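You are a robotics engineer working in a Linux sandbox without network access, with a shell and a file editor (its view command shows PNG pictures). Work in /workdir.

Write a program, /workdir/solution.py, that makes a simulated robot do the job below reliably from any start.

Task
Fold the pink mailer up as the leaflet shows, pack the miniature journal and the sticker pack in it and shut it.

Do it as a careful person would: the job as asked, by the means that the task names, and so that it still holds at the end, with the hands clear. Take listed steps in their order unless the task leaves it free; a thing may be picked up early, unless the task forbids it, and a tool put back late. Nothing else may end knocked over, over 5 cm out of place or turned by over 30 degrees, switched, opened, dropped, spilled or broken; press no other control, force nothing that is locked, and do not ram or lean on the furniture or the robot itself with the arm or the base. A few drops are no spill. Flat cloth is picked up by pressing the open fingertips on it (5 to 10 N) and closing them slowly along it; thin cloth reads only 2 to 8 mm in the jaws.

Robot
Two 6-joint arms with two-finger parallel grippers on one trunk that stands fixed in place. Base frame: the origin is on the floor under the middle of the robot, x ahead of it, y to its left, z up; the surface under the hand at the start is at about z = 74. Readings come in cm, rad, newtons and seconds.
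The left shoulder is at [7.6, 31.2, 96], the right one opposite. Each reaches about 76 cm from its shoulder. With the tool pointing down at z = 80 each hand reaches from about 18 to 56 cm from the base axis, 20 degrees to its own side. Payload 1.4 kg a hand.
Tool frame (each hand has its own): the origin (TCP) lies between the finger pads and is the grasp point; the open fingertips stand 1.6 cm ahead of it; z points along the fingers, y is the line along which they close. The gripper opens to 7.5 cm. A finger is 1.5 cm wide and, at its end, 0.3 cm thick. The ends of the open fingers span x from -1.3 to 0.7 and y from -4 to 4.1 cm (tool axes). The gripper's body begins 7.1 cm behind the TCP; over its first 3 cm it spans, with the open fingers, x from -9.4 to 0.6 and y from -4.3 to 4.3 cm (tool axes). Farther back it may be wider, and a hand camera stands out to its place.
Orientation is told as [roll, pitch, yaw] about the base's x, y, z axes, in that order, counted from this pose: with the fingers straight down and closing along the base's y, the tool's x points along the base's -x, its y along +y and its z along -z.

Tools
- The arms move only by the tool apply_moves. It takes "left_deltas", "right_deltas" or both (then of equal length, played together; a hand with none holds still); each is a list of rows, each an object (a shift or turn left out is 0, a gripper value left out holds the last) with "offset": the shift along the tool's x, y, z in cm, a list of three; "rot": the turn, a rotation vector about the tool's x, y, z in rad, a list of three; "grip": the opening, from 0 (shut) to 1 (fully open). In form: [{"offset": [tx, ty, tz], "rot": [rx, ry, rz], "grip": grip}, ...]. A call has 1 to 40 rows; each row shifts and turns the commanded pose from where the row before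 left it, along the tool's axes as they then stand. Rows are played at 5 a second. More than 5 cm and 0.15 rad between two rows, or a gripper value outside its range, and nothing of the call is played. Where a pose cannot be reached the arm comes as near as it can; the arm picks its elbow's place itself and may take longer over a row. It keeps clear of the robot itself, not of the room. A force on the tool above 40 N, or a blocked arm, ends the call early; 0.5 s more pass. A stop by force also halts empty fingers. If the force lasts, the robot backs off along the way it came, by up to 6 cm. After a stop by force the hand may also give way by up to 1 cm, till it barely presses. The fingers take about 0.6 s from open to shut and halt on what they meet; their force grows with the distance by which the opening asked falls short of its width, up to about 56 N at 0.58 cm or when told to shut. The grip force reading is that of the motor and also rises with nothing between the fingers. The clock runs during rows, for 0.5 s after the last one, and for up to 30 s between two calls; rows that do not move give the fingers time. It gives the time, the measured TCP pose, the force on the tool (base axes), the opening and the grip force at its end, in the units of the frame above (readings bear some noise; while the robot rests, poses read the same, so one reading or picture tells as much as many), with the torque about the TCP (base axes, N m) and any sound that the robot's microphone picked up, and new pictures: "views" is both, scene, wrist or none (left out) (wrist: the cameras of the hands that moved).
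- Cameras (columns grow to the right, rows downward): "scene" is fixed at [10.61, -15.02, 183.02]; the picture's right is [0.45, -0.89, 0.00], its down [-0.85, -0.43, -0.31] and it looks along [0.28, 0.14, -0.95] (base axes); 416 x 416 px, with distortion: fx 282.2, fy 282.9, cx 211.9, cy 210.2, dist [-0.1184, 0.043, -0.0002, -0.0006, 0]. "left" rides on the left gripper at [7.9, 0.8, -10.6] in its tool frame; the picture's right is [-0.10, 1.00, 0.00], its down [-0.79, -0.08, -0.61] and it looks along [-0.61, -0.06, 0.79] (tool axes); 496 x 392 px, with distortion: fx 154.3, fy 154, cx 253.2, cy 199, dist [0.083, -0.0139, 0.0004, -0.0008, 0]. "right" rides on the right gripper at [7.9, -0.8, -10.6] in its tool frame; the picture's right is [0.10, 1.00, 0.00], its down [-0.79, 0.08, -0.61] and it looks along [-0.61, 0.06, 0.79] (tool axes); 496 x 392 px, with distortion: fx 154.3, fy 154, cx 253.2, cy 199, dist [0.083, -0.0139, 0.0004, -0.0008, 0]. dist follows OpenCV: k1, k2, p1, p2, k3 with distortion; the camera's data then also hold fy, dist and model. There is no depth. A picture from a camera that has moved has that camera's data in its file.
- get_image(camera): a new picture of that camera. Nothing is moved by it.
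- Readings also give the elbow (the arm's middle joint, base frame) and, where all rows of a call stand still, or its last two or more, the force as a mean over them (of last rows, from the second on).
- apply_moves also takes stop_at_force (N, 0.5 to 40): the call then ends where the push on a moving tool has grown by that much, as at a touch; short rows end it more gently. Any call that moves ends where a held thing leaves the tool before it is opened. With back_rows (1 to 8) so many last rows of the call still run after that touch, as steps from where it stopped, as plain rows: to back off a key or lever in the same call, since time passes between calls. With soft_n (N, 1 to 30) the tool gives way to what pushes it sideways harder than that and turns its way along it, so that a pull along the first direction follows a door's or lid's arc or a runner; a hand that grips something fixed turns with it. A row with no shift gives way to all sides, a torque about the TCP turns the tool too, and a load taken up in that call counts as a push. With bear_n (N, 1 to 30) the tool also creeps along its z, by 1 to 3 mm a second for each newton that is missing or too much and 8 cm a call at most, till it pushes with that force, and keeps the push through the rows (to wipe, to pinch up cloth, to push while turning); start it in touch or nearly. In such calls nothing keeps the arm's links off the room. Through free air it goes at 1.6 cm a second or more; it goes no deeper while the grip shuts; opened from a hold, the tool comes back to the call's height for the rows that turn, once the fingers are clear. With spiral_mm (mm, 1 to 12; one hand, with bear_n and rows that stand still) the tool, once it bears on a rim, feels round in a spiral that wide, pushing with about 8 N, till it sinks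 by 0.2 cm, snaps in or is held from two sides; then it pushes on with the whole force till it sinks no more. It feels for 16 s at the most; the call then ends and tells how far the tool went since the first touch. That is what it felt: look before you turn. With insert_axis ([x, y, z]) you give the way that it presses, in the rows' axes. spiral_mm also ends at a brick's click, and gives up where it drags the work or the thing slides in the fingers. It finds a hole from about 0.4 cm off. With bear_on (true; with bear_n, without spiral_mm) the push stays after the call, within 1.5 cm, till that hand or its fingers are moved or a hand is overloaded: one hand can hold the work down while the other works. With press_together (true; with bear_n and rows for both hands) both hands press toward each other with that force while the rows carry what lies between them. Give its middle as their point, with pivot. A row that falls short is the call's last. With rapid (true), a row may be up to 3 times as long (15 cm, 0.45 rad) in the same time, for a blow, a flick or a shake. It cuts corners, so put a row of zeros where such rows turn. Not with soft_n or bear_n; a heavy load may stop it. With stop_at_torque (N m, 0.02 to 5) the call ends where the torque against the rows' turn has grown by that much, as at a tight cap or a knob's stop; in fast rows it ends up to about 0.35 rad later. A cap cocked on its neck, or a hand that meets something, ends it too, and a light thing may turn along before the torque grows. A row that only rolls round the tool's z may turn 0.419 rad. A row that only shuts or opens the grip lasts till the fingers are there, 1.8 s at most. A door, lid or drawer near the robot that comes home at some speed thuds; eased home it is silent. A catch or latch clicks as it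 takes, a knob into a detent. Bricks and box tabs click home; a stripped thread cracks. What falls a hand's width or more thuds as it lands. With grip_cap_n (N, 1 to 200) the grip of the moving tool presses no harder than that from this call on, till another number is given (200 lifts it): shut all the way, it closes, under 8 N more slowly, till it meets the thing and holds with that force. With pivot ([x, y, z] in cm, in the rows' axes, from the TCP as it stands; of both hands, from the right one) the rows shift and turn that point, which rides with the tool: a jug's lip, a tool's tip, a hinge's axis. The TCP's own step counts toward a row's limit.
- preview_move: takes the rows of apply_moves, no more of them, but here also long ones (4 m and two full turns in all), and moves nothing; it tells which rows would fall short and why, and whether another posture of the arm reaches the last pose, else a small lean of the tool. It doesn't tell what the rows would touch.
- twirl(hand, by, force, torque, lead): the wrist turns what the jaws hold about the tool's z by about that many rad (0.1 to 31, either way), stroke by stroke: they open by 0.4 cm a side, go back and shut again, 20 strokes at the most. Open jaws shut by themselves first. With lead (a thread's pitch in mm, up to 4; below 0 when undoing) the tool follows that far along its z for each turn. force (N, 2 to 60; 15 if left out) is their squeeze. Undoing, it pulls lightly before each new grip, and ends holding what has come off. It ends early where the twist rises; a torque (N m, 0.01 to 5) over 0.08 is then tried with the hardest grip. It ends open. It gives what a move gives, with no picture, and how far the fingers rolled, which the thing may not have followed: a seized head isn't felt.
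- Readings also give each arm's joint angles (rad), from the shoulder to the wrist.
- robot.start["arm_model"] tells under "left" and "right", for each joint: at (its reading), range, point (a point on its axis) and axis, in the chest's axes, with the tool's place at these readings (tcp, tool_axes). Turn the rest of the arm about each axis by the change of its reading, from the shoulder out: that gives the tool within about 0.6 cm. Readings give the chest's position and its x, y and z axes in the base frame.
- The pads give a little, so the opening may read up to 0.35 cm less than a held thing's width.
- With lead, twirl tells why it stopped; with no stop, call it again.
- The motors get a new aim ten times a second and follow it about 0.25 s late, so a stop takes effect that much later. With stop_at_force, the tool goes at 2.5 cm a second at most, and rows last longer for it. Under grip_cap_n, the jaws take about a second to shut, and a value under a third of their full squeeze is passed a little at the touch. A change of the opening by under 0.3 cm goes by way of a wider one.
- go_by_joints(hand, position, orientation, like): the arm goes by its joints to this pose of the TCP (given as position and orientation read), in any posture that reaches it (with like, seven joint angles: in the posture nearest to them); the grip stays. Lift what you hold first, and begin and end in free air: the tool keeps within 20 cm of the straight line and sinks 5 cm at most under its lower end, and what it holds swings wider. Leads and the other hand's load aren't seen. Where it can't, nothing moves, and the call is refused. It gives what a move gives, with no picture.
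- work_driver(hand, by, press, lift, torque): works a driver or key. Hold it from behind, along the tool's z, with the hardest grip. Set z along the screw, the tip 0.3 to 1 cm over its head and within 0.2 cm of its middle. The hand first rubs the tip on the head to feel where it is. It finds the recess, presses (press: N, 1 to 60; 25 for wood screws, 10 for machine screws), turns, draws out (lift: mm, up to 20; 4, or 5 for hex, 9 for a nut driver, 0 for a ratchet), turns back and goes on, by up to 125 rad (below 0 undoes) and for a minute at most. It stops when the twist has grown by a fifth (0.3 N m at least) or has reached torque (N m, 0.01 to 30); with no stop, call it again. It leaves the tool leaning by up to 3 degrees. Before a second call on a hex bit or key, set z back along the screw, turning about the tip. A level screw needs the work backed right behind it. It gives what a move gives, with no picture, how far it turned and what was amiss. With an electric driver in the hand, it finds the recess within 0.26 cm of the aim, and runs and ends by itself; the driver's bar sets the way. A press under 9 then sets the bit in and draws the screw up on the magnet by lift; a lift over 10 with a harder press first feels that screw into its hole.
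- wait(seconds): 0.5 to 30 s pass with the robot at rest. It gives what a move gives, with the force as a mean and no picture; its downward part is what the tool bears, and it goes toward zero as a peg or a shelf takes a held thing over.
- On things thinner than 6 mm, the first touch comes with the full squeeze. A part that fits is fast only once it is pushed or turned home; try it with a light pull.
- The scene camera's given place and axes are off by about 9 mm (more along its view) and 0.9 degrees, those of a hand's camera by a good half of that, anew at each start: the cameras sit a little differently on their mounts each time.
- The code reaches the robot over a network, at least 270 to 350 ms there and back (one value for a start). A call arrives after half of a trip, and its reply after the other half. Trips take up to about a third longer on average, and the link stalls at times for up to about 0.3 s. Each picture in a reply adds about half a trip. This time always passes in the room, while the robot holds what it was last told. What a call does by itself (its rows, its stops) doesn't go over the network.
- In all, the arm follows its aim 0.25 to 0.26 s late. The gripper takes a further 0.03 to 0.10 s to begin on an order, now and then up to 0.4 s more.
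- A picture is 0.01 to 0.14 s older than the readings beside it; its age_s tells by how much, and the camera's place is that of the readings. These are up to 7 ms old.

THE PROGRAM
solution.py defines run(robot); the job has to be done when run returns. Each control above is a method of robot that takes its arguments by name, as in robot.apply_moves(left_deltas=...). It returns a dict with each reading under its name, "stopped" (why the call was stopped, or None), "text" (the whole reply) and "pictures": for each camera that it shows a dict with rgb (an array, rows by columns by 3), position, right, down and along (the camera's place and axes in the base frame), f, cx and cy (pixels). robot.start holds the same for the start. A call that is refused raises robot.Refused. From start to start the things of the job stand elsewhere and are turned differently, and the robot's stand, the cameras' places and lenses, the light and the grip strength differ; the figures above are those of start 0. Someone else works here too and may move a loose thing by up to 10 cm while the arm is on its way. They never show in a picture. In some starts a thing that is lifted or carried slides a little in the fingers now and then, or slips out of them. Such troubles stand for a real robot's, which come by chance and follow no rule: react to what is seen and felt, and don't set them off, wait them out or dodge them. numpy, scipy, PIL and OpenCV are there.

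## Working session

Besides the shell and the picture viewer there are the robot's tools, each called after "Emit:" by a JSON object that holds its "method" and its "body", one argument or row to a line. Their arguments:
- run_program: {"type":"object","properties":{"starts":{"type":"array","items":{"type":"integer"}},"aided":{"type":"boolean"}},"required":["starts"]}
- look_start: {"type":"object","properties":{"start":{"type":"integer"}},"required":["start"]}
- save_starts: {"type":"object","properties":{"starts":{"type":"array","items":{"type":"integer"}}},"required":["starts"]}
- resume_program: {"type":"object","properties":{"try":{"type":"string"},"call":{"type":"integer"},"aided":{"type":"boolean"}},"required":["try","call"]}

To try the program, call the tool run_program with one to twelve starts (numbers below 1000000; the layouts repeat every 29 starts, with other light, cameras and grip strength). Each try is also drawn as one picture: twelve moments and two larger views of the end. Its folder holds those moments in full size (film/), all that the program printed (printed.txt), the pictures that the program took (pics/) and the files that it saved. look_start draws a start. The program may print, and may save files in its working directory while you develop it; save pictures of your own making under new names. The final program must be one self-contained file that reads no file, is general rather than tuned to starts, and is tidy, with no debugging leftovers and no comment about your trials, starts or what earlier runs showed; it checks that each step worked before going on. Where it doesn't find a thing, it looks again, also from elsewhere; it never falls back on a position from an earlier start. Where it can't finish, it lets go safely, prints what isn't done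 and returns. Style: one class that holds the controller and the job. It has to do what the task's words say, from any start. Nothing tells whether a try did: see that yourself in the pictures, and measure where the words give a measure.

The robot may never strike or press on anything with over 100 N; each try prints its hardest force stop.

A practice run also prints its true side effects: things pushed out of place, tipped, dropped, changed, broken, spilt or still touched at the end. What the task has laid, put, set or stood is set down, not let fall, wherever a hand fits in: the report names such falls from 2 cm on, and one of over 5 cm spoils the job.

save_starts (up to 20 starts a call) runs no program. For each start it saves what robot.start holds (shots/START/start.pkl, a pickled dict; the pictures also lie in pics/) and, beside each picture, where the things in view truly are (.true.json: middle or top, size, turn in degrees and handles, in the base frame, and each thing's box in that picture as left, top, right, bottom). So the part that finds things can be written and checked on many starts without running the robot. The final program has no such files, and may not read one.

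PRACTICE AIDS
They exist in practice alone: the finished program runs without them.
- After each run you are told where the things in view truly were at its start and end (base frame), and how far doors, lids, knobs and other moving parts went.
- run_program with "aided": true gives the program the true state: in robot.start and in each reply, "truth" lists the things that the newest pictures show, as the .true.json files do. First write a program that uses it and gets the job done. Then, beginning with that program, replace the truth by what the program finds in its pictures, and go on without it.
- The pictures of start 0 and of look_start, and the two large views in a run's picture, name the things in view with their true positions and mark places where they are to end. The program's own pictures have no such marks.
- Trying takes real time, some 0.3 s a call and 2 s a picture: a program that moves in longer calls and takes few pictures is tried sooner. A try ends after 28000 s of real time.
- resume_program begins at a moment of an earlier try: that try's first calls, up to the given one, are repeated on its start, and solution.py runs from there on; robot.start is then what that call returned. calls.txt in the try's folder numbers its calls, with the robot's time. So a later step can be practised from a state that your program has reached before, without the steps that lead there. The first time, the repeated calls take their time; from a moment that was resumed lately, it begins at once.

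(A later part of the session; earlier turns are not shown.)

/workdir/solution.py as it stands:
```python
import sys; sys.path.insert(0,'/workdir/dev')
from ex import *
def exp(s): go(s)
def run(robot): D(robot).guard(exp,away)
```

```bash
cd /workdir; wc -l dev/*.py solution.py; cat dev/F; cat dev/X; cat dev/Z; cat dev/build.py
```

```text
    19 dev/an1.py
    16 dev/an2.py
     7 dev/an3.py
     8 dev/an4.py
    10 dev/build.py
    47 dev/cal1.py
    27 dev/cal2.py
    43 dev/cal3.py
   748 dev/core.py
   111 dev/dbg.py
    15 dev/ed.py
    65 dev/ex.py
    20 dev/fing.py
    33 dev/fing2.py
    22 dev/geom.py
   909 dev/job.py
    65 dev/lib0.py
    15 dev/lint.py
    16 dev/mont.py
    41 dev/mosaic.py
    30 dev/obs.py
    62 dev/off.py
    72 dev/plan.py
    20 dev/rebuild.py
     5 dev/rep.py
    25 dev/retrack.py
     9 dev/showmos.py
    11 dev/summ.py
    21 dev/tk.py
    12 dev/tops.py
     4 solution.py
  2508 total
#!/usr/bin/env bash
# F (experiment body on stdin): full run
(echo "import sys; sys.path.insert(0,'/workdir/dev')
from ex import *"; cat; echo "def run(robot): D(robot).guard(exp,away)") > /workdir/solution.py
#!/usr/bin/env bash
# X run ck  (experiment body on stdin)
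(echo "import sys; sys.path.insert(0,'/workdir/dev')
from ex import *"; cat; echo "def run(robot): D(robot,'/workdir/runs/$1/ck_$2.pkl').guard(exp$3)") > /workdir/solution.py
#!/usr/bin/env bash
# troubles of the last batch, without repeats
/workdir/dev/S "TROUBLE|EXC|BADLOOK|NEAREST|CK (shut)|TEXT.*(force|thud)" 250 | sed -E 's/ real [0-9]+//; s/ [LR]w=[0-9]+//g' | awk '/==/{delete s} !s[$2 $3 ($2=="NEAREST"?"":$4 $NF)]++' | cut -c1-${1:-170}
"""Merges core.py and job.py into solution.py."""
import re
core,job=open('/workdir/dev/core.py').read(),open('/workdir/dev/job.py').read()
chead,cbody=core.split('class Core:\n');jhead,jbody=job.split('class Job(Core):\n')
jhead=jhead.split('from contextlib import suppress\n')[1]
cconst,cfun=chead.split('\n\ndef ',1);jconst,jfun=jhead.split('\n\ndef ',1)
cfun,trouble=cfun.split('class Trouble')
cconst=cconst.replace('from collections import namedtuple\n','from collections import namedtuple\nfrom contextlib import suppress\n')
out=cconst+jconst+'\n\ndef '+cfun+'def '+jfun+'class Trouble'+trouble+'class MailerPacker:\n    """The controller of both arms and their cameras, and the job."""\n\n'+cbody+'\n    # ---------------------------------------------------------------- the job\n\n'+jbody+'\n\ndef run(robot):\n    MailerPacker(robot).do_job()\n'
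open('/workdir/solution.py','w').write(out);print(out.count('\n'),'lines')
```

```bash
cd /workdir; sed -n 1,420p dev/job.py
```

```text
from core import *
import core
from contextlib import suppress

X, Y, Z = np.eye(3)
SIDE = {"left": -1, "right": 1}
OTHER = {"left": "right", "right": "left"}
TOUCH = 0.22
DRAG = 5
HAND_HULL = np.array([[0, 0, 0], [-9.5, 5, -8], [-9.5, -5, -8], [0.6, 5, -8], [0.6, -5, -8], [-9.5, 5, -12], [-9.5, -5, -12],
                      [11.5, 0, -14.5], [-8, 3.5, -22], [-8, -3.5, -22], [-1, 3.5, -22], [-1, -3.5, -22]])

# Views of the blank that tell the most about an arm's errors: the fingertips' place, then the tilt.
FIRST_VIEWS = [(12, 0, 18, 0, 5, 10), (15, 0, 11, 55, 20, 20), (12, -1, 12, 50, 50, -60), (0, 7, 10, 0, 40, -60),
               (23, -2, 16, 0, 20, -70)]
CLOSE_VIEWS = [(23, -2, 9, 10, 20, -50), (-1, -1, 5, 10, 15, 20), (12, -6, 10, 0, 50, 60), (6, 10, 6, 25, 50, 40),
               (20, 1, 10, 50, 5, 70), (19, -9, 17, 25, 25, 70), (10, -11, 8, 30, 0, 90), (3, -3, 6, 40, 35, -40),
               (14, 2, 10, 55, -5, -60), (12, -1, 11, 60, 35, -70)]
SIDE_VIEW, FRONT_VIEW, LID_VIEW = (19, 0, 12, 10, 0, 75), (17, -3, 12, 20, 10, 0), (19, 1, 12, 30, 25, 0)

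# Rows for rolling a side: where its three panels point, how far along the inner wall the inner fingertip lies,
# the x and z of the outer fingertip, and the push. A side whose top crease has been bent must be lifted by its outer wall.
LIFT_STRAIGHT = [((20, 45, 45), 2.6), ((45, 74, 79), 2.9), ((70, 101, 107), 3.2, (13.2, 6.8)), ((86, 118, 125), 3.8, (11.7, 6.1))]
LIFT_CREASED = [((22, 22, 22), -0.2, None, 2), ((45, 45, 45), -1, None, 2), ((65, 65, 65), -1.3, None, 1.5), ((84, 84, 84), -1.3),
                ((84, 100, 110), 0, (11, 5.6)), ((86, 122, 132), 3.8, (10.9, 5.5))]
ROLL = [((88, 146, 156), 4.3, (10.8, 5), 1.5), ((88, 170, 185), 4.3, (10.6, 4.3), 2.5), ((88, 175, 200), 4.3, (10.4, 4), 3),
        ((88, 175, 215), 4.3, (10.3, 3.3), 3), ((89, 175, 228), 4.3, (10.2, 2.8), 3)]

# Rows for shutting: the back wall's fold, the lid's lean, the flap's bend, how far along the flap the fingertip lies,
# the hand's tilt, the other finger's gap to the lid, and the push.
SHUTTING = [(84, 3, 76, 4.1, 20, 0.8, (-0.3, -2.5)), (87, 10, 90, 3.9, 20, 0.5, (0.3, -3.5)), (90, 20, 105, 3.7, 25, 0.2, (1.8, -3.7)),
            (90, 36, 116, 3.5, 30, 0, (2.8, -4)), (90, 50, 120, 3.4, 36, 0, (3, -3.5)), (90, 60, 119, 3.2, 42, 0, (2.8, -3)),
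            (90, 66, 116, 3, 42, 0, (2.6, -3)), (90, 70, 110, 2.8, 38, 0, (2, -2.5))]


def sin(degrees):
    return np.sin(np.radians(degrees))


def cos(degrees):
    return np.cos(np.radians(degrees))


def blend(at, table):
    """Interpolates the rows of a table."""
    return [np.interp(at, list(table), column) for column in zip(*table.values())]


def middle_of(placing):
    """The middle of the flat blank when it lies at a placing (x, y, yaw)."""
    return placing[:2] + 3 * turn(Z * placing[2])[:2, 1]


def tilted(hand, tilt):
    """A tool's rotation in the mailer's frame.

    tilt: degrees by which the fingers point inwards and towards the lid, by which the camera is swung
    from the front wall to the hand's own side, and by which the fingers then point away from the camera.
    """
    inward, forward, spin, sweep = np.radians([*tilt, 0][:4])
    return turn(X * forward) @ turn(Y * inward * SIDE[hand]) @ turn(Z * spin * SIDE[hand]) @ turn(X * sweep) @ tool_axes(-Z, -Y)


class Job(Core):
    def stop(self, hand, place, tilt, opening=0.0, force=(0, 0, 0), ground=False, finger=0):
        """A stop in the mailer's frame, with x towards the hand's own side.

        ground: the height is that of the lowest corner of the fingertips over what they touch.
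        finger: 1 or -1 where the place is that of one fingertip.
        """
        mirror, R = np.array([SIDE[hand], 1, 1]), tilted(hand, tilt)
        lift = ground * (TOUCH + 0.5 * abs(R[2, 0]))
        return self.at(mirror * place + lift * Z + R[:, 1] * SIDE[hand] * finger * opening / 2, R, opening, mirror * force)

    def over(self, hand, place, tilt, opening=0.0, force=(0, 0, 0)):
        """A stop in the base frame, with the height counted from the table."""
        return Stop(place + self.state[BOX][2] * Z, turn(Z * AHEAD) @ tilted(hand, tilt), opening, np.array(force))

    def parked(self, hand):
        return self.over(hand, [33, -33 * SIDE[hand], 20], (0, 5, 0))

    def in_reach(self, hand, stop):
        """By what margin of its joints an arm reaches a stop."""
        q, limits = self.inverse(hand, stop, READY), self.chain[hand]["range"]
        return -1 if q is None else min(*(q - limits[:, 0] - [0.1, 0.1, 0.42, 0.1, 0.16, 0.1]), *(limits[:, 1] - q - [0.1, 0.1, 0.3, 0.1, 0.16, 0.1]))

    def stretched(self, hand, stop):
        """A stop with the fingers pointing as much farther ahead as the arm needs."""
        leaning = [stop._replace(axes=turn(-Y * np.radians(extra)) @ stop.axes) for extra in range(0, 52, 4)]
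        return next((other for other in leaning if self.in_reach(hand, other) > 0), stop)

    def steps(self):
        """The job's steps in their order: what is to be done, and how."""
        items = list(zip(HANDS, ITEMS))
        return [("find the mailer", self.survey),
                *[(f"move the {name} out of the way", self.put_aside, hand, name) for hand, name in items],
                ("lay the blank straight", self.calibrate),
                ("start the creases of the front and back walls", self.start_walls),
                ("fold the front wall up", self.fold_front),
                ("fold the back wall up", self.fold_back),
                *[step for hand in HANDS for step in ((f"fold the {hand} ears in and lock the {hand} wall", self.build_side, hand),
                                                      (f"press the {hand} wall's top flat", self.finish_side, hand))],
                *[(f"pack the {name}", self.pack, hand, name) for hand, name in items],
                ("fold the tuck flap", self.fold_tuck),
                *[(f"fold the lid's {hand} wing", self.fold_wing, hand) for hand in HANDS],
                ("shut the lid", self.shut_lid)]

    def do_job(self):
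        """Takes the steps in their order, and tells what is left if one of them cannot be done."""
        steps = self.steps()
        while steps and self.attempt(*steps[0][1:]):
            del steps[0]
        with suppress(Trouble, self.robot.Refused):
            self.swing({hand: self.parked(hand) for hand in HANDS})
        print("Not done: " + "; ".join(step[0] for step in steps) + "." if steps else "The mailer is folded, packed and shut.")

    def attempt(self, step, *arguments):
        """Tries a step until its own check passes; tells whether it did."""
        for self.failures in range(4):
            try:
                step(*arguments)
                return True
            except (Trouble, self.robot.Refused) as trouble:
                print(f"Trouble: {trouble}.")
                self.withdraw()
        return False

    def withdraw(self):
        """Sets down what is carried, lets go of the card, and takes both hands back and aside."""
        for way_out in (self.set_down, self.back_off, self.step_aside):
            for hand in sorted(HANDS, key=lambda hand: -self.force[hand][2]):
                with suppress(Trouble, self.robot.Refused):
                    way_out(hand)
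        self.may_have_slid(3)

    def set_down(self, hand):
        if self.width(hand) > max(4, self.opening[hand] + 1):
            place, R = self.aimed(hand)
            x, y, z = self.place_of(hand)
            aside = self.stop(hand, [max(x, 22), y, 0], (0, 0, 0)).place if self.fold("back") > 60 else place
            heights = self.state[BOX][2] + np.array([z if x > 20 else 8.5] * 2 + [0.7])
            self.move(hand, *[Stop(np.r_[spot[:2], height], R) for spot, height in zip((place, aside, aside), heights)])
        if self.carrying == hand:
            self.release(hand, FULL_OPENING)

    def back_off(self, hand):
        place, R = self.aimed(hand)
        self.move(hand, Stop(place, R))
        self.release(hand, min(self.width(hand) + 2, FULL_OPENING) * (self.width(hand) > 0.08))
        if place[2] < self.state[BOX][2] + 12 or self.place_of(hand)[0] < 14:
            self.move(hand, Stop(place - 8 * R[:, 2], R), step=1.5)

    def step_aside(self, hand):
        x, y, z = self.place_of(hand)
        if x < 20 and self.fold("back") > 10:
            self.move(hand, self.stop(hand, [21, y, max(z, 9)], (0, 0, 0), self.opening[hand])._replace(axes=self.aimed(hand)[1]),
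                      self.reaching(hand, [21, -1, 12], (30, 5, 20)), step=2)

    def overview(self, hand):
        """A picture from high up that shows the flat blank, and where it seems to lie."""
        for x, y in ((40, 12), (33, 4), (44, 20), (40, -2)):
            self.swing({hand: self.over(hand, [x, -y * SIDE[hand], 20], (15, 3, 0))})
            picture = self.snap(hand)
            for placing in self.guess_blank(picture):
                return picture, placing
        raise Trouble("the mailer's blank is not to be seen")

    def survey(self):
        """Finds the blank, and by it and by the fingers the errors of the arms and their cameras."""
        self.swing({hand: self.parked(hand) for hand in HANDS})
        for index, spread in zip(PLACING, (30, 30, 3)):
            self.doubt(index, spread)
        pictures = []
        for hand in HANDS:
            overview, placing = self.overview(hand)
            x, y = middle_of(placing)
            aside = np.clip(3 - y * SIDE[hand], -3, 25)
            self.swing({hand: self.over(hand, [np.clip(x - 8, 30, 43), -aside * SIDE[hand], 8], (20, 5, 0))})
            fingers = []
            for opening in (FULL_OPENING, 4, 0):
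                self.grip(hand, opening)
                fingers.append(self.snap(hand))
            self.fit_mount(hand, fingers)
            if not self.find_blank(overview):
                raise Trouble("the mailer's blank is not as expected")
            self.track_blank(fingers[-1])
            pictures.append(overview)
            for stop in [self.over(hand, [40 + ahead, np.clip(y, -5, 5) - aside * SIDE[hand], z], tilt)
                         for aside, ahead, z, *tilt in FIRST_VIEWS] + [self.parked(hand)]:
                self.swing({hand: self.stretched(hand, stop)})
                pictures.append(self.snap(hand))
                self.track_blank(pictures[-1])
        for name in ITEMS:
            found = [sight for picture in pictures if (sight := self.find_item(picture, name))]
            if found:
                self.items[name] = min(found, key=lambda sight: sight[1])[0]
        self.map_table(pictures)
        self.bench = self.clear_placing(np.array([max(39, self.edge + 9), 2, AHEAD]), 3, 0)

    def track_blank(self, picture):
        """Tracks the flat blank, and looks for it all over the table if it is not where it was."""
        if self.track(picture, WIDE, 0.55) > 0.55:
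            return True
        cov = self.cov.copy()
        self.may_have_slid(8)
        if self.find_blank(picture):
            return True
        self.cov = cov
        return False

    def clear_placing(self, placing, gap, nearer):
        """The nearest placing at which the flat blank keeps a gap to the things at the back."""
        shifts = np.mgrid[-nearer:0.1:0.5, -22:22.1:0.5].reshape(2, -1).T
        outline = self.edge_points[::2, :2] @ turn(Z * placing[2])[:2, :2].T + placing[:2]
        lack = np.maximum(gap - self.room_at(outline + shifts[:, None]), 0)
        return placing + [*shifts[np.argmin(np.linalg.norm(shifts, axis=1) + 20 * lack.max(1) + lack.sum(1))], 0]

    # ---------------------------------------------------------------- the items

    def seek_item(self, hand, name):
        """Looks for an item where it was last seen, then all over the table."""
        spots = [self.items[name][:2]] if name in self.items else []
        least = 23 - self.state[BOX][1] * SIDE[hand] if self.fold("back") > 20 else -2
        for x, y in spots + [(x, -y * SIDE[hand]) for x, y in ((45, 35), (45, 12), (30, 35), (60, 25), (42, -4))]:
            sights = []
            for sideways in (0, 7):
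                aside = max(min(-y * SIDE[hand], 42) + sideways, least)
                view = self.over(hand, [np.clip(x - 1, 28, 44), -aside * SIDE[hand], 14], (5, np.clip(1.5 * (x - 48), 0, 30), 0))
                self.swing({hand: self.stretched(hand, view)})
                if sight := self.find_item(self.snap(hand), name):
                    sights.append(sight)
                    x, y, _ = sight[0]
                if sight is None or sight[1] < 0.45:
                    break
            placing, miss = min(sights, key=lambda sight: sight[1], default=(None, np.inf))
            if miss < 0.8:
                self.items[name] = placing
                return placing
        raise Trouble(f"the {name} is not to be seen lying flat")

    def at_item(self, placing, sweep, height, opening):
        R = turn(Z * placing[2]) @ tilted("right", (0, 0, 0, sweep))
        return Stop(np.r_[placing[:2], self.state[BOX][2] + height + 0.5 * abs(R[2, 0])] + 0.5 * R[:, 2] * [1, 1, 0], R, opening)

    def best_grasp(self, hand, placing, sweeps):
        """The way round (as a placing) and the sweep at which a hand reaches an item best, or None."""
        grasps = [(placing + Z * flip, sweep) for flip in (0, np.pi) for sweep in sweeps]
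        margins = [min(self.in_reach(hand, stop := self.at_item(*grasp, height, 0)), 0.3 - abs(grasp[1]) / 500,
                       self.clearance(hand, stop) / 20) for grasp in grasps for height in (0, 6)]
        margins = np.reshape(margins, (-1, 2)).min(1)
        return grasps[margins.argmax()] if margins.max() > 0 else None

    def clearance(self, hand, stop):
        """How far a hand at a stop keeps from the robot's trunk, the things at the back and the table's right end."""
        points = stop.place + HAND_HULL @ stop.axes.T
        heights = points[:, 2] - self.state[BOX][2]
        return min(np.maximum(points[:, 0] - 15.5, heights - 22).min(), (self.room_at(points) - 0.5 + 0.15 * heights).min(),
                   points[:, 1].min() + 57)

    def pull_item(self, hand, name):
        """Draws an item that cannot be grasped where it lies towards the arm, by a fingertip on its top."""
        spot, top = self.items[name][:2], ITEMS[name][2]
        way = [42, -34 * SIDE[hand]] - spot
        R = self.stretched(hand, self.over(hand, [*spot, top + 4], (5, 15, 0))).axes
        start = np.r_[spot, self.state[BOX][2] + top + 0.5]
        end, force = start + [*way, 0], np.r_[2 * unit(way), -5]
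        self.swing({hand: Stop(start + 4 * Z, R, 0)})
        self.move(hand, Stop(start, R), Stop(start, R, 0, -5 * Z), Stop(start, R, 0, force), Stop(end, R, 0, force), Stop(end, R), Stop(end + 5 * Z, R))
        self.items[name] = self.items[name] + [*way, 0]

    def pick(self, hand, name, sweeps, fetch):
        """Grasps an item across its width; tells the placing and the sweep of the grasp."""
        for _ in range(7):
            grasp = self.best_grasp(hand, self.seek_item(hand, name), sweeps)
            if grasp is None:
                fetch(hand, name)
                continue
            placing, sweep = grasp
            self.swing({hand: self.at_item(placing, sweep, 6, FULL_OPENING)})
            sight = self.find_item(self.snap(hand), name)
            if sight is None or sight[1] > 0.6:
                continue
            self.items[name], change = sight[0], sight[0] - placing
            change[2] = (change[2] + np.pi / 2) % np.pi - np.pi / 2
            if np.linalg.norm(change * [1, 1, 8]) > 3:
                continue
            placing = placing + change
            self.move(hand, self.at_item(placing, sweep, 3, FULL_OPENING))
            self.settle(hand, tolerance=0.25)
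            self.move(hand, self.at_item(placing, sweep, -0.8, FULL_OPENING), step=0.5)
            table = self.where(hand)[0][2] - self.at_item(placing, sweep, 0, 0).place[2]
            self.move(hand, self.at_item(placing, sweep, table + 0.15, FULL_OPENING))
            self.grip(hand, 0, grip_cap_n=25)
            if abs(self.width(hand) - ITEMS[name][0] + 0.1) < 0.45:
                self.carrying = hand
                return placing, sweep
            self.release(hand, FULL_OPENING)
            self.rise(hand, 6)
        raise Trouble(f"the {name} could not be grasped")

    def release(self, hand, opening):
        self.carrying = None
        self.heading[hand] *= 0
        self.grip(hand, opening, grip_cap_n=200)

    def put_aside(self, hand, name):
        """Moves an item out of the space that the blank and the hands need."""
        goal = np.array([self.bench[0] + 3, max(-self.bench[1] * SIDE[hand], 0) * -SIDE[hand] - 42 * SIDE[hand], AHEAD])
        placing, sweep = self.pick(hand, name, (0, 15, 30, 42, -15, -28), self.pull_item)
        goal = max((goal + Z * flip for flip in (0, 0.5, -0.5, np.pi)), key=lambda end: min(self.in_reach(hand, self.at_item(end, sweep, 6, 0)), 0.1))
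        self.carry(hand, placing, goal, sweep)
        self.move(hand, self.at_item(goal, sweep, -0.2, 0), step=0.4)
        self.release(hand, FULL_OPENING)
        self.items[name] = goal
        self.rise(hand, 8)

    def carry(self, hand, start, goal, sweep):
        """Carries an item from one placing to another, just clear of the table."""
        start = np.r_[start[:2], np.unwrap([goal[2], start[2]])[1]]
        self.move(hand, self.at_item(start, sweep, 1.7, 0))
        self.move(hand, *[self.at_item(start + (goal - start) * u, sweep, 1.7, 0) for u in (0.5, 1)], step=1.5)

    def pack(self, hand, name):
        """Lays an item into its half of the tray, with the hand leaning away from the lid."""
        def placing(x, y):
            return np.r_[self.stop(hand, [x, y, 0], (0, 0, 0)).place[:2], self.state[BOX][5]]

        spot = 5.8 - ITEMS[name][0] / 2, 0.3
        self.centre_tray()
        if self.failures and self.lies_inside(hand, name):
            return
        start, sweep = self.pick(hand, name, (35,), self.put_aside)
        self.carry(hand, start, placing(19, -1), sweep)
        self.items[name] = placing(19, -1)
        self.inspect(1, OTHER[hand])
        self.move(hand, *[self.at_item(placing(x, y), sweep, 7.8, 0) for x, y in ((16, -1), (6, -1), spot)], step=2)
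        self.move(hand, self.at_item(placing(*spot), sweep, 3, 0))
        self.settle(hand, tolerance=0.2)
        self.move(hand, self.at_item(placing(*spot), sweep, 0.1, 0), step=0.4)
        self.release(hand, self.width(hand) + 0.8)
        self.rise(hand, 12)
        if not self.lies_inside(hand, name):
            raise Trouble(f"the {name} is not seen inside the mailer")

    def lies_inside(self, hand, name):
        self.move(hand, self.stop(hand, [4, -2, 16], (0, 0, 0, 22), FULL_OPENING), step=2.5)
        cells = self.item_cells(self.snap(hand), name)
        self.move(hand, self.stop(hand, [18, -3, 14], (5, 0, 20, 15)), step=2.5)
        local = (cells - self.state[BOX][:2]) @ self.box_pose()[1][:2, :2]
        return len(cells) * CELL ** 2 > 5 and np.all(np.abs(local.mean(0)) < [9, 6])

    # ---------------------------------------------------------------- squaring the blank up

    def drag_blank(self, share):
        """Slides the blank, under a fingertip of each hand, by a share of the way to where it is to be folded."""
        start, stops = self.state[PLACING], {hand: [] for hand in HANDS}
        twist = (self.bench[2] - start[2]) * share
        for u in np.linspace(0, 1, 7):
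            yaw = start[2] + twist * u
            middle = middle_of(start) + (middle_of(self.bench) - middle_of(start)) * min(2 * u * share, 1)
            placing = np.r_[middle - middle_of([0, 0, yaw]), yaw]
            middle = middle_of(self.clear_placing(placing, 2, 4) if u else start)
            for hand in HANDS:
                spot = middle - 11 * SIDE[hand] * turn(Z * twist * (u - 0.5))[:2, 1]
                stops[hand].append(self.stretched(hand, self.over(hand, [*spot, TOUCH + CARD], (25, 5, 0))))
        self.swing({hand: self.stretched(hand, own[0]._replace(place=own[0].place + 4 * Z)) for hand, own in stops.items()})
        self.move_both({hand: [own[0], own[0]._replace(force=-DRAG * Z)] for hand, own in stops.items()})
        for own in stops.values():
            ways = unit(np.gradient([stop.place for stop in own], axis=0))
            own[:] = [stop._replace(force=DRAG * (0.45 * way - Z)) for stop, way in zip(own, ways)]
        self.move_both(stops, step=0.6)
        self.move_both({hand: [own[-1]._replace(force=-DRAG * Z), own[-1]._replace(force=0 * Z), Stop(own[-1].place + 3 * Z, own[-1].axes)]
                        for hand, own in stops.items()})

    def square_up(self):
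        """Brings the flat blank to where both hands reach all of it, with its lid away from the robot."""
        for _ in range(9):
            self.may_have_slid(3)
            self.swing({hand: self.over(hand, [40, np.clip(self.state[BOX][1], -8, 12) - 15 * SIDE[hand], 16], (18, 5, 0)) for hand in HANDS})
            if not any([self.track_blank(self.snap(hand)) for hand in HANDS]):
                raise Trouble("the mailer's blank is not to be seen")
            self.state[BOX][5] = np.unwrap([AHEAD, self.state[BOX][5]])[1]
            miss = self.bench - self.state[PLACING]
            if np.all(np.abs(miss) < [0.9, 1.5, 0.06]):
                return
            share = 1 / np.ceil(abs(miss[2]) / 1.25)
            self.drag_blank(share)
            self.state[PLACING] += miss * share
        raise Trouble("the blank could not be slid into place")

    def calibrate(self):
        """Learns the arms' errors by close views of the blank, where the work will be done."""
        self.square_up()
        for hand in HANDS:
            self.swing({OTHER[hand]: self.stop(OTHER[hand], [30, -5, 18], (10, 10, 0))})
            for x, y, z, *tilt in CLOSE_VIEWS:
                stop = self.stop(hand, [x, y, z], tilt)
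                if self.in_reach(hand, stop) > 0 and self.clearance(hand, stop) > 1:
                    self.swing({hand: stop})
                    self.track_blank(self.snap(hand))
        self.cov[:BOX.start] = self.cov[:, :BOX.start] = 0

    def place_of(self, hand):
        return self.in_box(self.where(hand))[0] * [SIDE[hand], 1, 1]

    def pressing(self, hand, spot, tilt, force):
        return [self.stop(hand, [*spot, z], tilt, 0, np.multiply(force, share), True) for z, share in ((0.3, 0), (CARD, 0), (CARD, 0.3), (CARD, 0.7), (CARD, 1))]

    def press(self, hand, spot, tilt, force, above=1.5):
        self.move(hand, self.stop(hand, [*spot, above], tilt, ground=True), step=2.5)
        self.move(hand, *self.pressing(hand, spot, tilt, force))

    def rise(self, hand, height):
        place, R = self.aimed(hand)
        self.move(hand, Stop(place, R), Stop(place + 0.5 * Z, R), Stop(np.r_[place[:2], self.state[BOX][2] + height], R), step=2.5)

    def scoop_side(self, hand, y, lean):
        """Trails a fingertip over the table against the side's edge and carries it up by friction, till a crease gives."""
        def at(x, z, inward=0.0, down=0.0):
            return self.stop(hand, [x, y, z], (lean - z, 0, 0), 6, [-inward, 0, -down], True, 1)
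```

```bash
cd /workdir; sed -n 420,700p dev/job.py
```

```text
            return self.stop(hand, [x, y, z], (lean - z, 0, 0), 6, [-inward, 0, -down], True, 1)

        self.move(hand, at(22.9, 2), step=2.5)
        self.move(hand, at(22.9, 0.35), at(22.9, 0.05), at(22.9, 0, 0, 1.5))
        self.move(hand, at(22.15, 0, 4, 1.5), at(22.15, 0, 6, 1), step=0.25)
        self.move(hand, at(22.15, 0, 6), at(22.15, 0.4, 6), at(22, 1.6, 6.5, 0.5), at(21.6, 3.1, 7, 1.1), at(21, 4.5, 7.5, 1.8), at(20, 5.6, 7.5, 3))
        self.move(hand, at(20, 6), at(24, 6), step=2)

    def side_is_lifted(self):
        self.move("left", self.at_side(25, 5, 3), step=2)
        for name, degrees, spread in (("left outer", 0, 4), ("left top", 12, 10), ("left inner", 4, 5)):
            self.expect(name, degrees, spread)
        self.may_have_slid(0.3)
        self.glance("left")
        return self.on_side(*np.cumsum([self.fold("left " + name) for name in ("outer", "top", "inner")]), 5.75)[1] > 1.3

    def turned(self, stop, crease, degrees):
        """A stop turned about the front or back crease."""
        hinge = self.at([0, crease, 0.1], np.eye(3))
        R = turn(hinge.axes[:, 0] * np.radians(degrees))
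        return Stop(hinge.place + R @ (stop.place - hinge.place), R @ stop.axes, stop.opening, R @ stop.force)

    def at_side(self, x, z, opening, force=0):
        return self.stop("left", [x, 2.5, z], (55, 0, 0), opening, force * Z, finger=1)

    def pinch_side(self):
        """Lifts the blank's left end off the table and takes it between the fingers."""
        self.swing({"left": self.stop("left", [25, 0, 7], (15, 0, 0), 6), "right": self.stop("right", [3, 0, 9], (35, 0, 0))})
        self.press("right", [2, 0], (35, 0, 0), [-3, 0, -16])
        scoops, lifted = [(0, 6), (0.5, 8), (-0.5, 4), (0, 11)] * 2, self.failures and self.side_is_lifted()
        while scoops and not lifted:
            self.scoop_side("left", *scoops.pop(0))
            lifted = self.side_is_lifted()
        if lifted:
            self.move("left", *[self.at_side(*at) for at in ((24.5, 0.55, 6), (20.1, 0.55, 6), (19.6, 2, 4), (19.4, 3, 1.5), (19.4, 3, 0))])
            self.grip("left", 0)
        if not lifted or self.width("left") < 0.08:
            raise Trouble("the blank's edge could not be lifted off the table")

    def crank_front(self):
        """Starts the front crease: one hand holds the front wall down while the other swings the rest of the blank up."""
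        self.rise("right", 3)
        self.press("right", [3, -7.5], (25, 15, 75), -17 * Z)
        self.move("left", *[self.turned(self.at_side(19.4, 3, 0, min(a / 8, 3)), -5.9, a) for a in (10, 20, 30, 40, 50, 58)])
        self.dwell()
        self.move("left", *[self.turned(self.at_side(19.4, 3, 0), -5.9, a) for a in (50, 40, 32, 25)])
        self.move("left", *[self.turned(self.at_side(*at), -5.9, 25) for at in ((19.4, 3, 3), (20, 1.2, 3), (25.5, 1.2, 3))])

    def start_back(self):
        """Starts the back crease: one hand takes the raised lid by its wing, and the other presses the floor down."""
        def at(angle, x=11.2, z=1.2, opening=0.0, force=0.0, crease=5.9):
            tilt = 63, 0, 0, np.interp(angle, [25, 80], [16, -12])
            return self.turned(self.stop("left", [x, 18.3, z], tilt, opening, force * Z), crease, angle)

        self.move("left", self.reaching("left", [24, 11, 7], (58, 19, 0), 5), step=2.5)
        self.move("left", *[at(19, *place, crease=-5.9) for place in ((16.5, 0.5, 5), (12, 0, 5), (11.2, 1.2, 1))], step=1.5)
        self.grip("left", 0, grip_cap_n=15)
        if self.width("left") < 0.08:
            raise Trouble("the lid's wing was missed")
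        self.rise("right", 5)
        self.move("right", self.stop("right", [-2, -1.5, 3.5], (30, 15, 0)), step=2.5)
        self.move_both({"right": self.pressing("right", [-2, -1.5], (30, 15, 0), -18 * Z), "left": [at(20, force=1)] * 5}, step=0.6)
        for angle in (35, 50, 65, 82):
            self.move("left", at(angle, force=2))
        self.move("left", at(70), at(55), at(40), step=1.5)
        self.release("left", 3)
        self.move("left", at(40, 11.6, 0.5, 4), at(40, 17, 1.5, 4), step=1.5)
        self.rise("right", 9)

    def start_walls(self):
        """Gives the front and back creases a first set, so that a fingertip gets under these walls."""
        if self.failures:
            self.inspect(1, *HANDS)
        if self.astray():
            self.square_up()
        self.pinch_side()
        for name, degrees, spread in (("front", 20, 15), ("back", 40, 20), ("lid", 0, 3), ("left wing", 10, 12),
                                      ("left outer", 3, 5), ("left top", 15, 2), ("left inner", 3, 10)):
            self.expect(name, degrees, spread)
        self.crank_front()
        self.start_back()
        self.check("back", 20)

    def fold_front(self):
        if self.failures:
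            self.inspect(1, *HANDS)
        start = max(self.fold("front") - 4, 10)
        self.expect("front", 70, 25)
        outside = self.before_front(start, 0, 1)
        self.swing({"left": self.stop("left", [14, -6, 12], (20, 10, 60)), "right": self.stop("right", [5, 0.5, 10], (31, 3, 0))})
        self.press("right", [1.5, 1.2], (31, 3, 0), -24 * Z, above=3)
        self.move("left", outside._replace(place=outside.place + 5 * Z), step=2.5)
        self.move("left", outside, self.before_front(start, 0, 0.2), self.before_front(start, 0))
        self.move("right", self.stop("right", [1.5, 1.2, CARD], (31, 3, 0), 0, [0, -4, -24], True))
        for part in np.array_split(np.linspace(start, 138, 16), 4):
            self.move("left", *[self.before_front(a, min((a - start) / 20, 1)) for a in part], step=0.5)
        self.dwell(8)
        self.move("left", *[self.before_front(a, 0) for a in (130, 115, 100, 80, 70)], self.before_front(70, 0, 1))
        self.rise("left", 12)
        self.rise("right", 9)
        self.check("front", 76)

    def fold_back(self):
        if self.failures:
            self.inspect(1, *HANDS)
        start = np.clip(self.fold("back") - 12, 12, 60)
        self.expect("back", 75, 18)
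        self.expect("left wing", 15, 12)
        self.swing({"left": self.stop("left", [19, 0, 12], (45, 0, 0)), "right": self.stop("right", [16, -2, 9], (50, 0, 0))})
        self.press("right", [13.5, -3], (50, 0, 0), -25 * Z, above=5)
        self.move("left", self.behind_lid(start, x=19), self.behind_lid(start), step=2)
        for part in np.array_split(np.linspace(start, 147, 12), 4):
            self.move("left", *[self.behind_lid(a, np.interp(a, [start + 12, start + 55, 140], [0, 0.2, 0.28])) for a in part], step=1.5)
        self.dwell(10)
        self.move("left", *[self.behind_lid(a) for a in np.linspace(135, 66, 5)], self.behind_lid(66, x=18), step=2)
        self.rise("right", 9)
        self.check("back", 76)

    def reaching(self, hand, *stop, **options):
        return self.stretched(hand, self.stop(hand, *stop, **options))

    def behind_lid(self, angle, moment=0.0, x=6):
        radius, inward = np.interp(angle, [110, 165], [13, 10]), np.interp(angle, [15, 30, 115, 160], [62, 68, 60, 40])
        R = turn(X * np.radians(angle))
        return self.reaching("left", [x, 5.9, 0] + R @ [0, radius, -0.7], (inward, 0, 0), 0, R @ Z * 100 * moment / radius)

    def before_front(self, angle, share=1.0, back=0.0):
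        out, across = np.array([0, -cos(angle), sin(angle)]), np.array([0, sin(angle), cos(angle)])
        hook = np.interp(angle, [10, 70], [1, 0]) * (1.2 * out + [0, 0.2, -0.8] + 0.3 * across)
        place = [2.8, -5.9 - back, 0.1] + 4.7 * out - 0.3 * across + hook
        force = np.interp(angle, [10, 28, 90, 135], [0, 4, 4.8, 6]) * across - np.interp(angle, [30, 70], [4, 0]) * out
        return self.stop("left", place, (np.interp(angle, [10, 90], [12, 25]), np.interp(angle, [10, 100], [14, 30]), 90), 0, share * force)

    def dwell(self, seconds=6):
        self.now = self.robot.wait(seconds=seconds)

    def beside_ear(self, hand, end, angle, share=1.0, gap=0.0, up=0.0):
        """end: -1 for the front ear, 1 for the back ear."""
        out, across = np.array([cos(angle), -end * sin(angle), 0]), np.array([-sin(angle), -end * cos(angle), 0])
        if end < 0:
            y, z, *tilt = blend(angle, {0: (-5.9, 2.6, 32, 25, -60), 100: (-5.9, 2.6, 32, 28, -60), 140: (-5.9, 2.6, 30, 20, -65)})
        else:
            y, z, *tilt = blend(angle, {0: (6.4, 2.8, 56, -3, 5), 40: (6.3, 2.8, 55, 5, 0), 60: (6.3, 3, 55, 20, -20),
                                        80: (6.3, 3.2, 55, 35, -40), 100: (6.4, 3.3, 56, 42, -45), 130: (6.7, 3.3, 53, 50, -58)})
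            tilt.append(np.interp(angle, [0, 40], [16, 0]))
        stop = self.stop(hand, [9.48, y, z + up] + 4.1 * out - gap * across, tilt, 0, 1.3 * share * across)
        return self.touching(stop, hand, across)

    def fold_ear(self, hand, end):
        self.swing({hand: self.stop(hand, [17.5, 0, 7], (40, 5, 0))})
        self.move(hand, self.stop(hand, [17.5, end * 8.5, 4 if end > 0 else 7], (40, 5, 0, 8 + 8 * end)),
                  self.beside_ear(hand, end, 0, 0, 1.7, 0 if end > 0 else 4.5), self.beside_ear(hand, end, 0, 0, 1.7), step=2)
        for part in np.array_split(np.linspace(0, 147 + 4 * end, 12), 2):
            self.move(hand, *[self.beside_ear(hand, end, a, min(a / 30, 1)) for a in part])
        self.dwell()
        self.move(hand, *[self.beside_ear(hand, end, a, 0) for a in (140, 120, 105, 90, 75, 60)], self.stop(hand, [17.5, 0, 5], (45, 15, -15)), step=1.5)
        self.expect(f"{hand} {'front' if end < 0 else 'back'} ear", 85, 15)

    def touching(self, stop, hand, push):
        """A stop drawn back so that the fingertips' rim, not their middle, meets the card."""
        push = self.box_pose()[1] @ (push * [SIDE[hand], 1, 1])
        return stop._replace(place=stop.place - push * (CARD / 2 + np.abs(push @ stop.axes) @ [0.55, 0.17, 0]))

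    @staticmethod
    def on_side(outer, top, inner, along, off=0.0):
        """The x and z of a spot of the inner wall, with the side's three panels pointing at these angles."""
        angles, lengths = np.array([outer, top, inner, inner - 90]), np.array([5.9, 0.68, along, off])
        return np.array([9.82 + lengths @ cos(angles), 0.1 + lengths @ sin(angles)])

    def hold_front(self, hand, x=5):
        def at(y, z, opening, force=0, aside=0):
            return self.stop(hand, [x + aside, y, z], (25, 0, 90), opening, -force * Z)

        top = -5.9 - 5.9 * cos(self.fold("front"))
        self.swing({hand: at(top, 12, 5, aside=12)})
        self.move(hand, at(top, 11, 5), step=2.5)
        self.move(hand, at(top, 2.6, 5), step=1.4)
        self.move(hand, at(top, 2.6, 3), at((top - 5.9) / 2, 2.6, 1.4), at(-5.9, 2.6, 0), step=0.2)
        self.grip(hand, 0)
        if self.width(hand) < 0.08:
            raise Trouble("the front wall was missed")
        x = self.place_of(hand)[0]
        self.state[PLACING] = self.bench
        self.expect("front", 90, 2)
        self.move(hand, at(-5.9, 2.6, 0), step=0.5)
        self.move(hand, at(-5.9, 2.6, 0, 5), at(-5.9, 2.6, 0, 16))

    def astray(self):
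        return np.any(np.abs(self.bench - self.state[PLACING]) > [2.2, 3, 0.12])

    def centre_tray(self):
        """Brings the open tray back to its place if it has been pushed away."""
        if self.failures:
            self.inspect(1, *HANDS, view=FRONT_VIEW)
        if self.astray() and self.lean() < 12:
            self.hold_front("left")
            self.let_go("left")
            self.inspect(1, *HANDS)

    def let_go(self, hand, opening=5, height=9):
        place, R = self.aimed(hand)
        self.move(hand, Stop(place, R), Stop(place, R, opening), Stop(place, R))
        self.move(hand, Stop(place + R[:, 2] * (self.state[BOX][2] + height - place[2]) / R[2, 2], R), step=2.5)

    def stand_back(self, hand):
        def at(y):
            return self.reaching(hand, [18, y, 13], (58, 0, 0))

        self.move(hand, at(-1), at(12), self.behind_lid(58), step=2.5)
        self.move(hand, self.behind_lid(75), self.behind_lid(91))
        self.move(hand, self.behind_lid(70), at(11), at(0), step=2.5)

    def rolling(self, hand, angles, along, outer_tip=None, force=0.8):
        tip = self.on_side(*angles, along, 0.2)
        stop = self.astride(hand, tip + [0.0057, -0.0082] if outer_tip is None else outer_tip, tip)
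        push = force * np.array([-max(sin(angles[2]), 0), 0, cos(angles[2])])
        return stop._replace(force=self.stop(hand, 0 * Z, (0, 0, 0), 0, push).force)

    def roll_side(self, hand):
        """Raises a side from below, then opens the jaws over it so that one finger turns the inner wall down."""
        def at(x, z):
            return self.stop(hand, [x, -1.5, z], (55, 0, 0, 20), ground=True)

        if hand == "right":
            self.move("left", self.hold_wall("left", 2), self.tipped(self.hold_wall("left", 2), "left", 8.5))
        self.move(hand, at(24, 6), at(23.5, 0.6), step=2.5)
        self.move(hand, at(20.6, 0.6), at(19.5, 1))
        if hand == "right":
            self.move("left", self.hold_wall("left", 2), self.hold_wall("left", 14))
        if hand == "left" or self.failures:
            self.move(hand, at(17.6, 0.9))
        for row in (LIFT_CREASED if hand == "left" or self.failures else LIFT_STRAIGHT) + ROLL[:2]:
            self.move(hand, self.rolling(hand, *row), step=0.6)
        self.move(hand, *[self.rolling(hand, *row) for row in ROLL[2:]], step=0.6)

    def on_wall(self, hand, opening, force=0, y=3.3, z=1.7, sweep=52, x=9.48):
        return self.stop(hand, [x, y, z], (-2, 0, 0, sweep), opening, -force * Z)

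    def seat_tabs(self, hand):
        """Squeezes the rolled wall, then presses its top with the gripper's rail till the tabs click into their slots."""
        self.sounds = []
        self.move(hand, self.on_wall(hand, 4, 0, -1.2, 2.8, 28, 8.3), self.on_wall(hand, 3.6, 0, 3.6, 2.1, x=8.5), step=0.6)
        self.move(hand, self.on_wall(hand, 2.2, 0, 3.6, 2, x=9), self.on_wall(hand, 1, 0, 3.5, 2.4), step=0.15)
        self.grip(hand, 0)
        if self.width(hand) < 0.6:
            raise Trouble(f"the {hand} wall did not roll over")
        for force in (14, 14, 17, 17, 20, 22):
            self.move(hand, self.on_wall(hand, 1.4, force / 2), self.on_wall(hand, 1.6, force))
            self.grip(hand, 0)
            self.grip(hand, 0, grip_cap_n=3)
            self.grip(hand, 1.6, grip_cap_n=200)
            if "click" in self.sounds:
                return
        raise Trouble(f"the {hand} wall's tabs did not click home")

    def hold_wall(self, hand, force=10):
        return self.on_wall(hand, 0, force, 0, 2.5, 30)

    def clear_wing(self, hand):
        def at(x, y):
            return self.stop(hand, [x, y, 13], (20, 50, 0))

        self.move(hand, at(15, 0), at(12.5, 2.5), step=2.5)
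        self.move(hand, at(12.5, 9), at(12.5, 3))
        self.move(hand, at(18, 0), step=2.5)

    def hold_side(self, hand):
        """Takes the tray by a finished side wall, brings it to its place and holds it down there."""
        self.swing({hand: self.on_wall(hand, 5, 0, -1, 10, 30)})
        self.move(hand, self.on_wall(hand, 5, 0, 0, 2.5, 30), step=1.4)
        self.move(hand, self.on_wall(hand, 2.5, 0, 0, 2.5, 30), self.hold_wall(hand, 0))
        self.grip(hand, 0)
        if not 0.6 < self.width(hand) < 1.3:
            raise Trouble(f"the {hand} wall was missed")
        self.state[PLACING] = self.bench
        self.move(hand, self.hold_wall(hand, 0), step=0.5)
        self.move(hand, self.hold_wall(hand, 4), self.hold_wall(hand))

    def build_side(self, hand):
        """Folds a side's two ears in, rolls its wall over them and presses the tabs home."""
        other = OTHER[hand]
```

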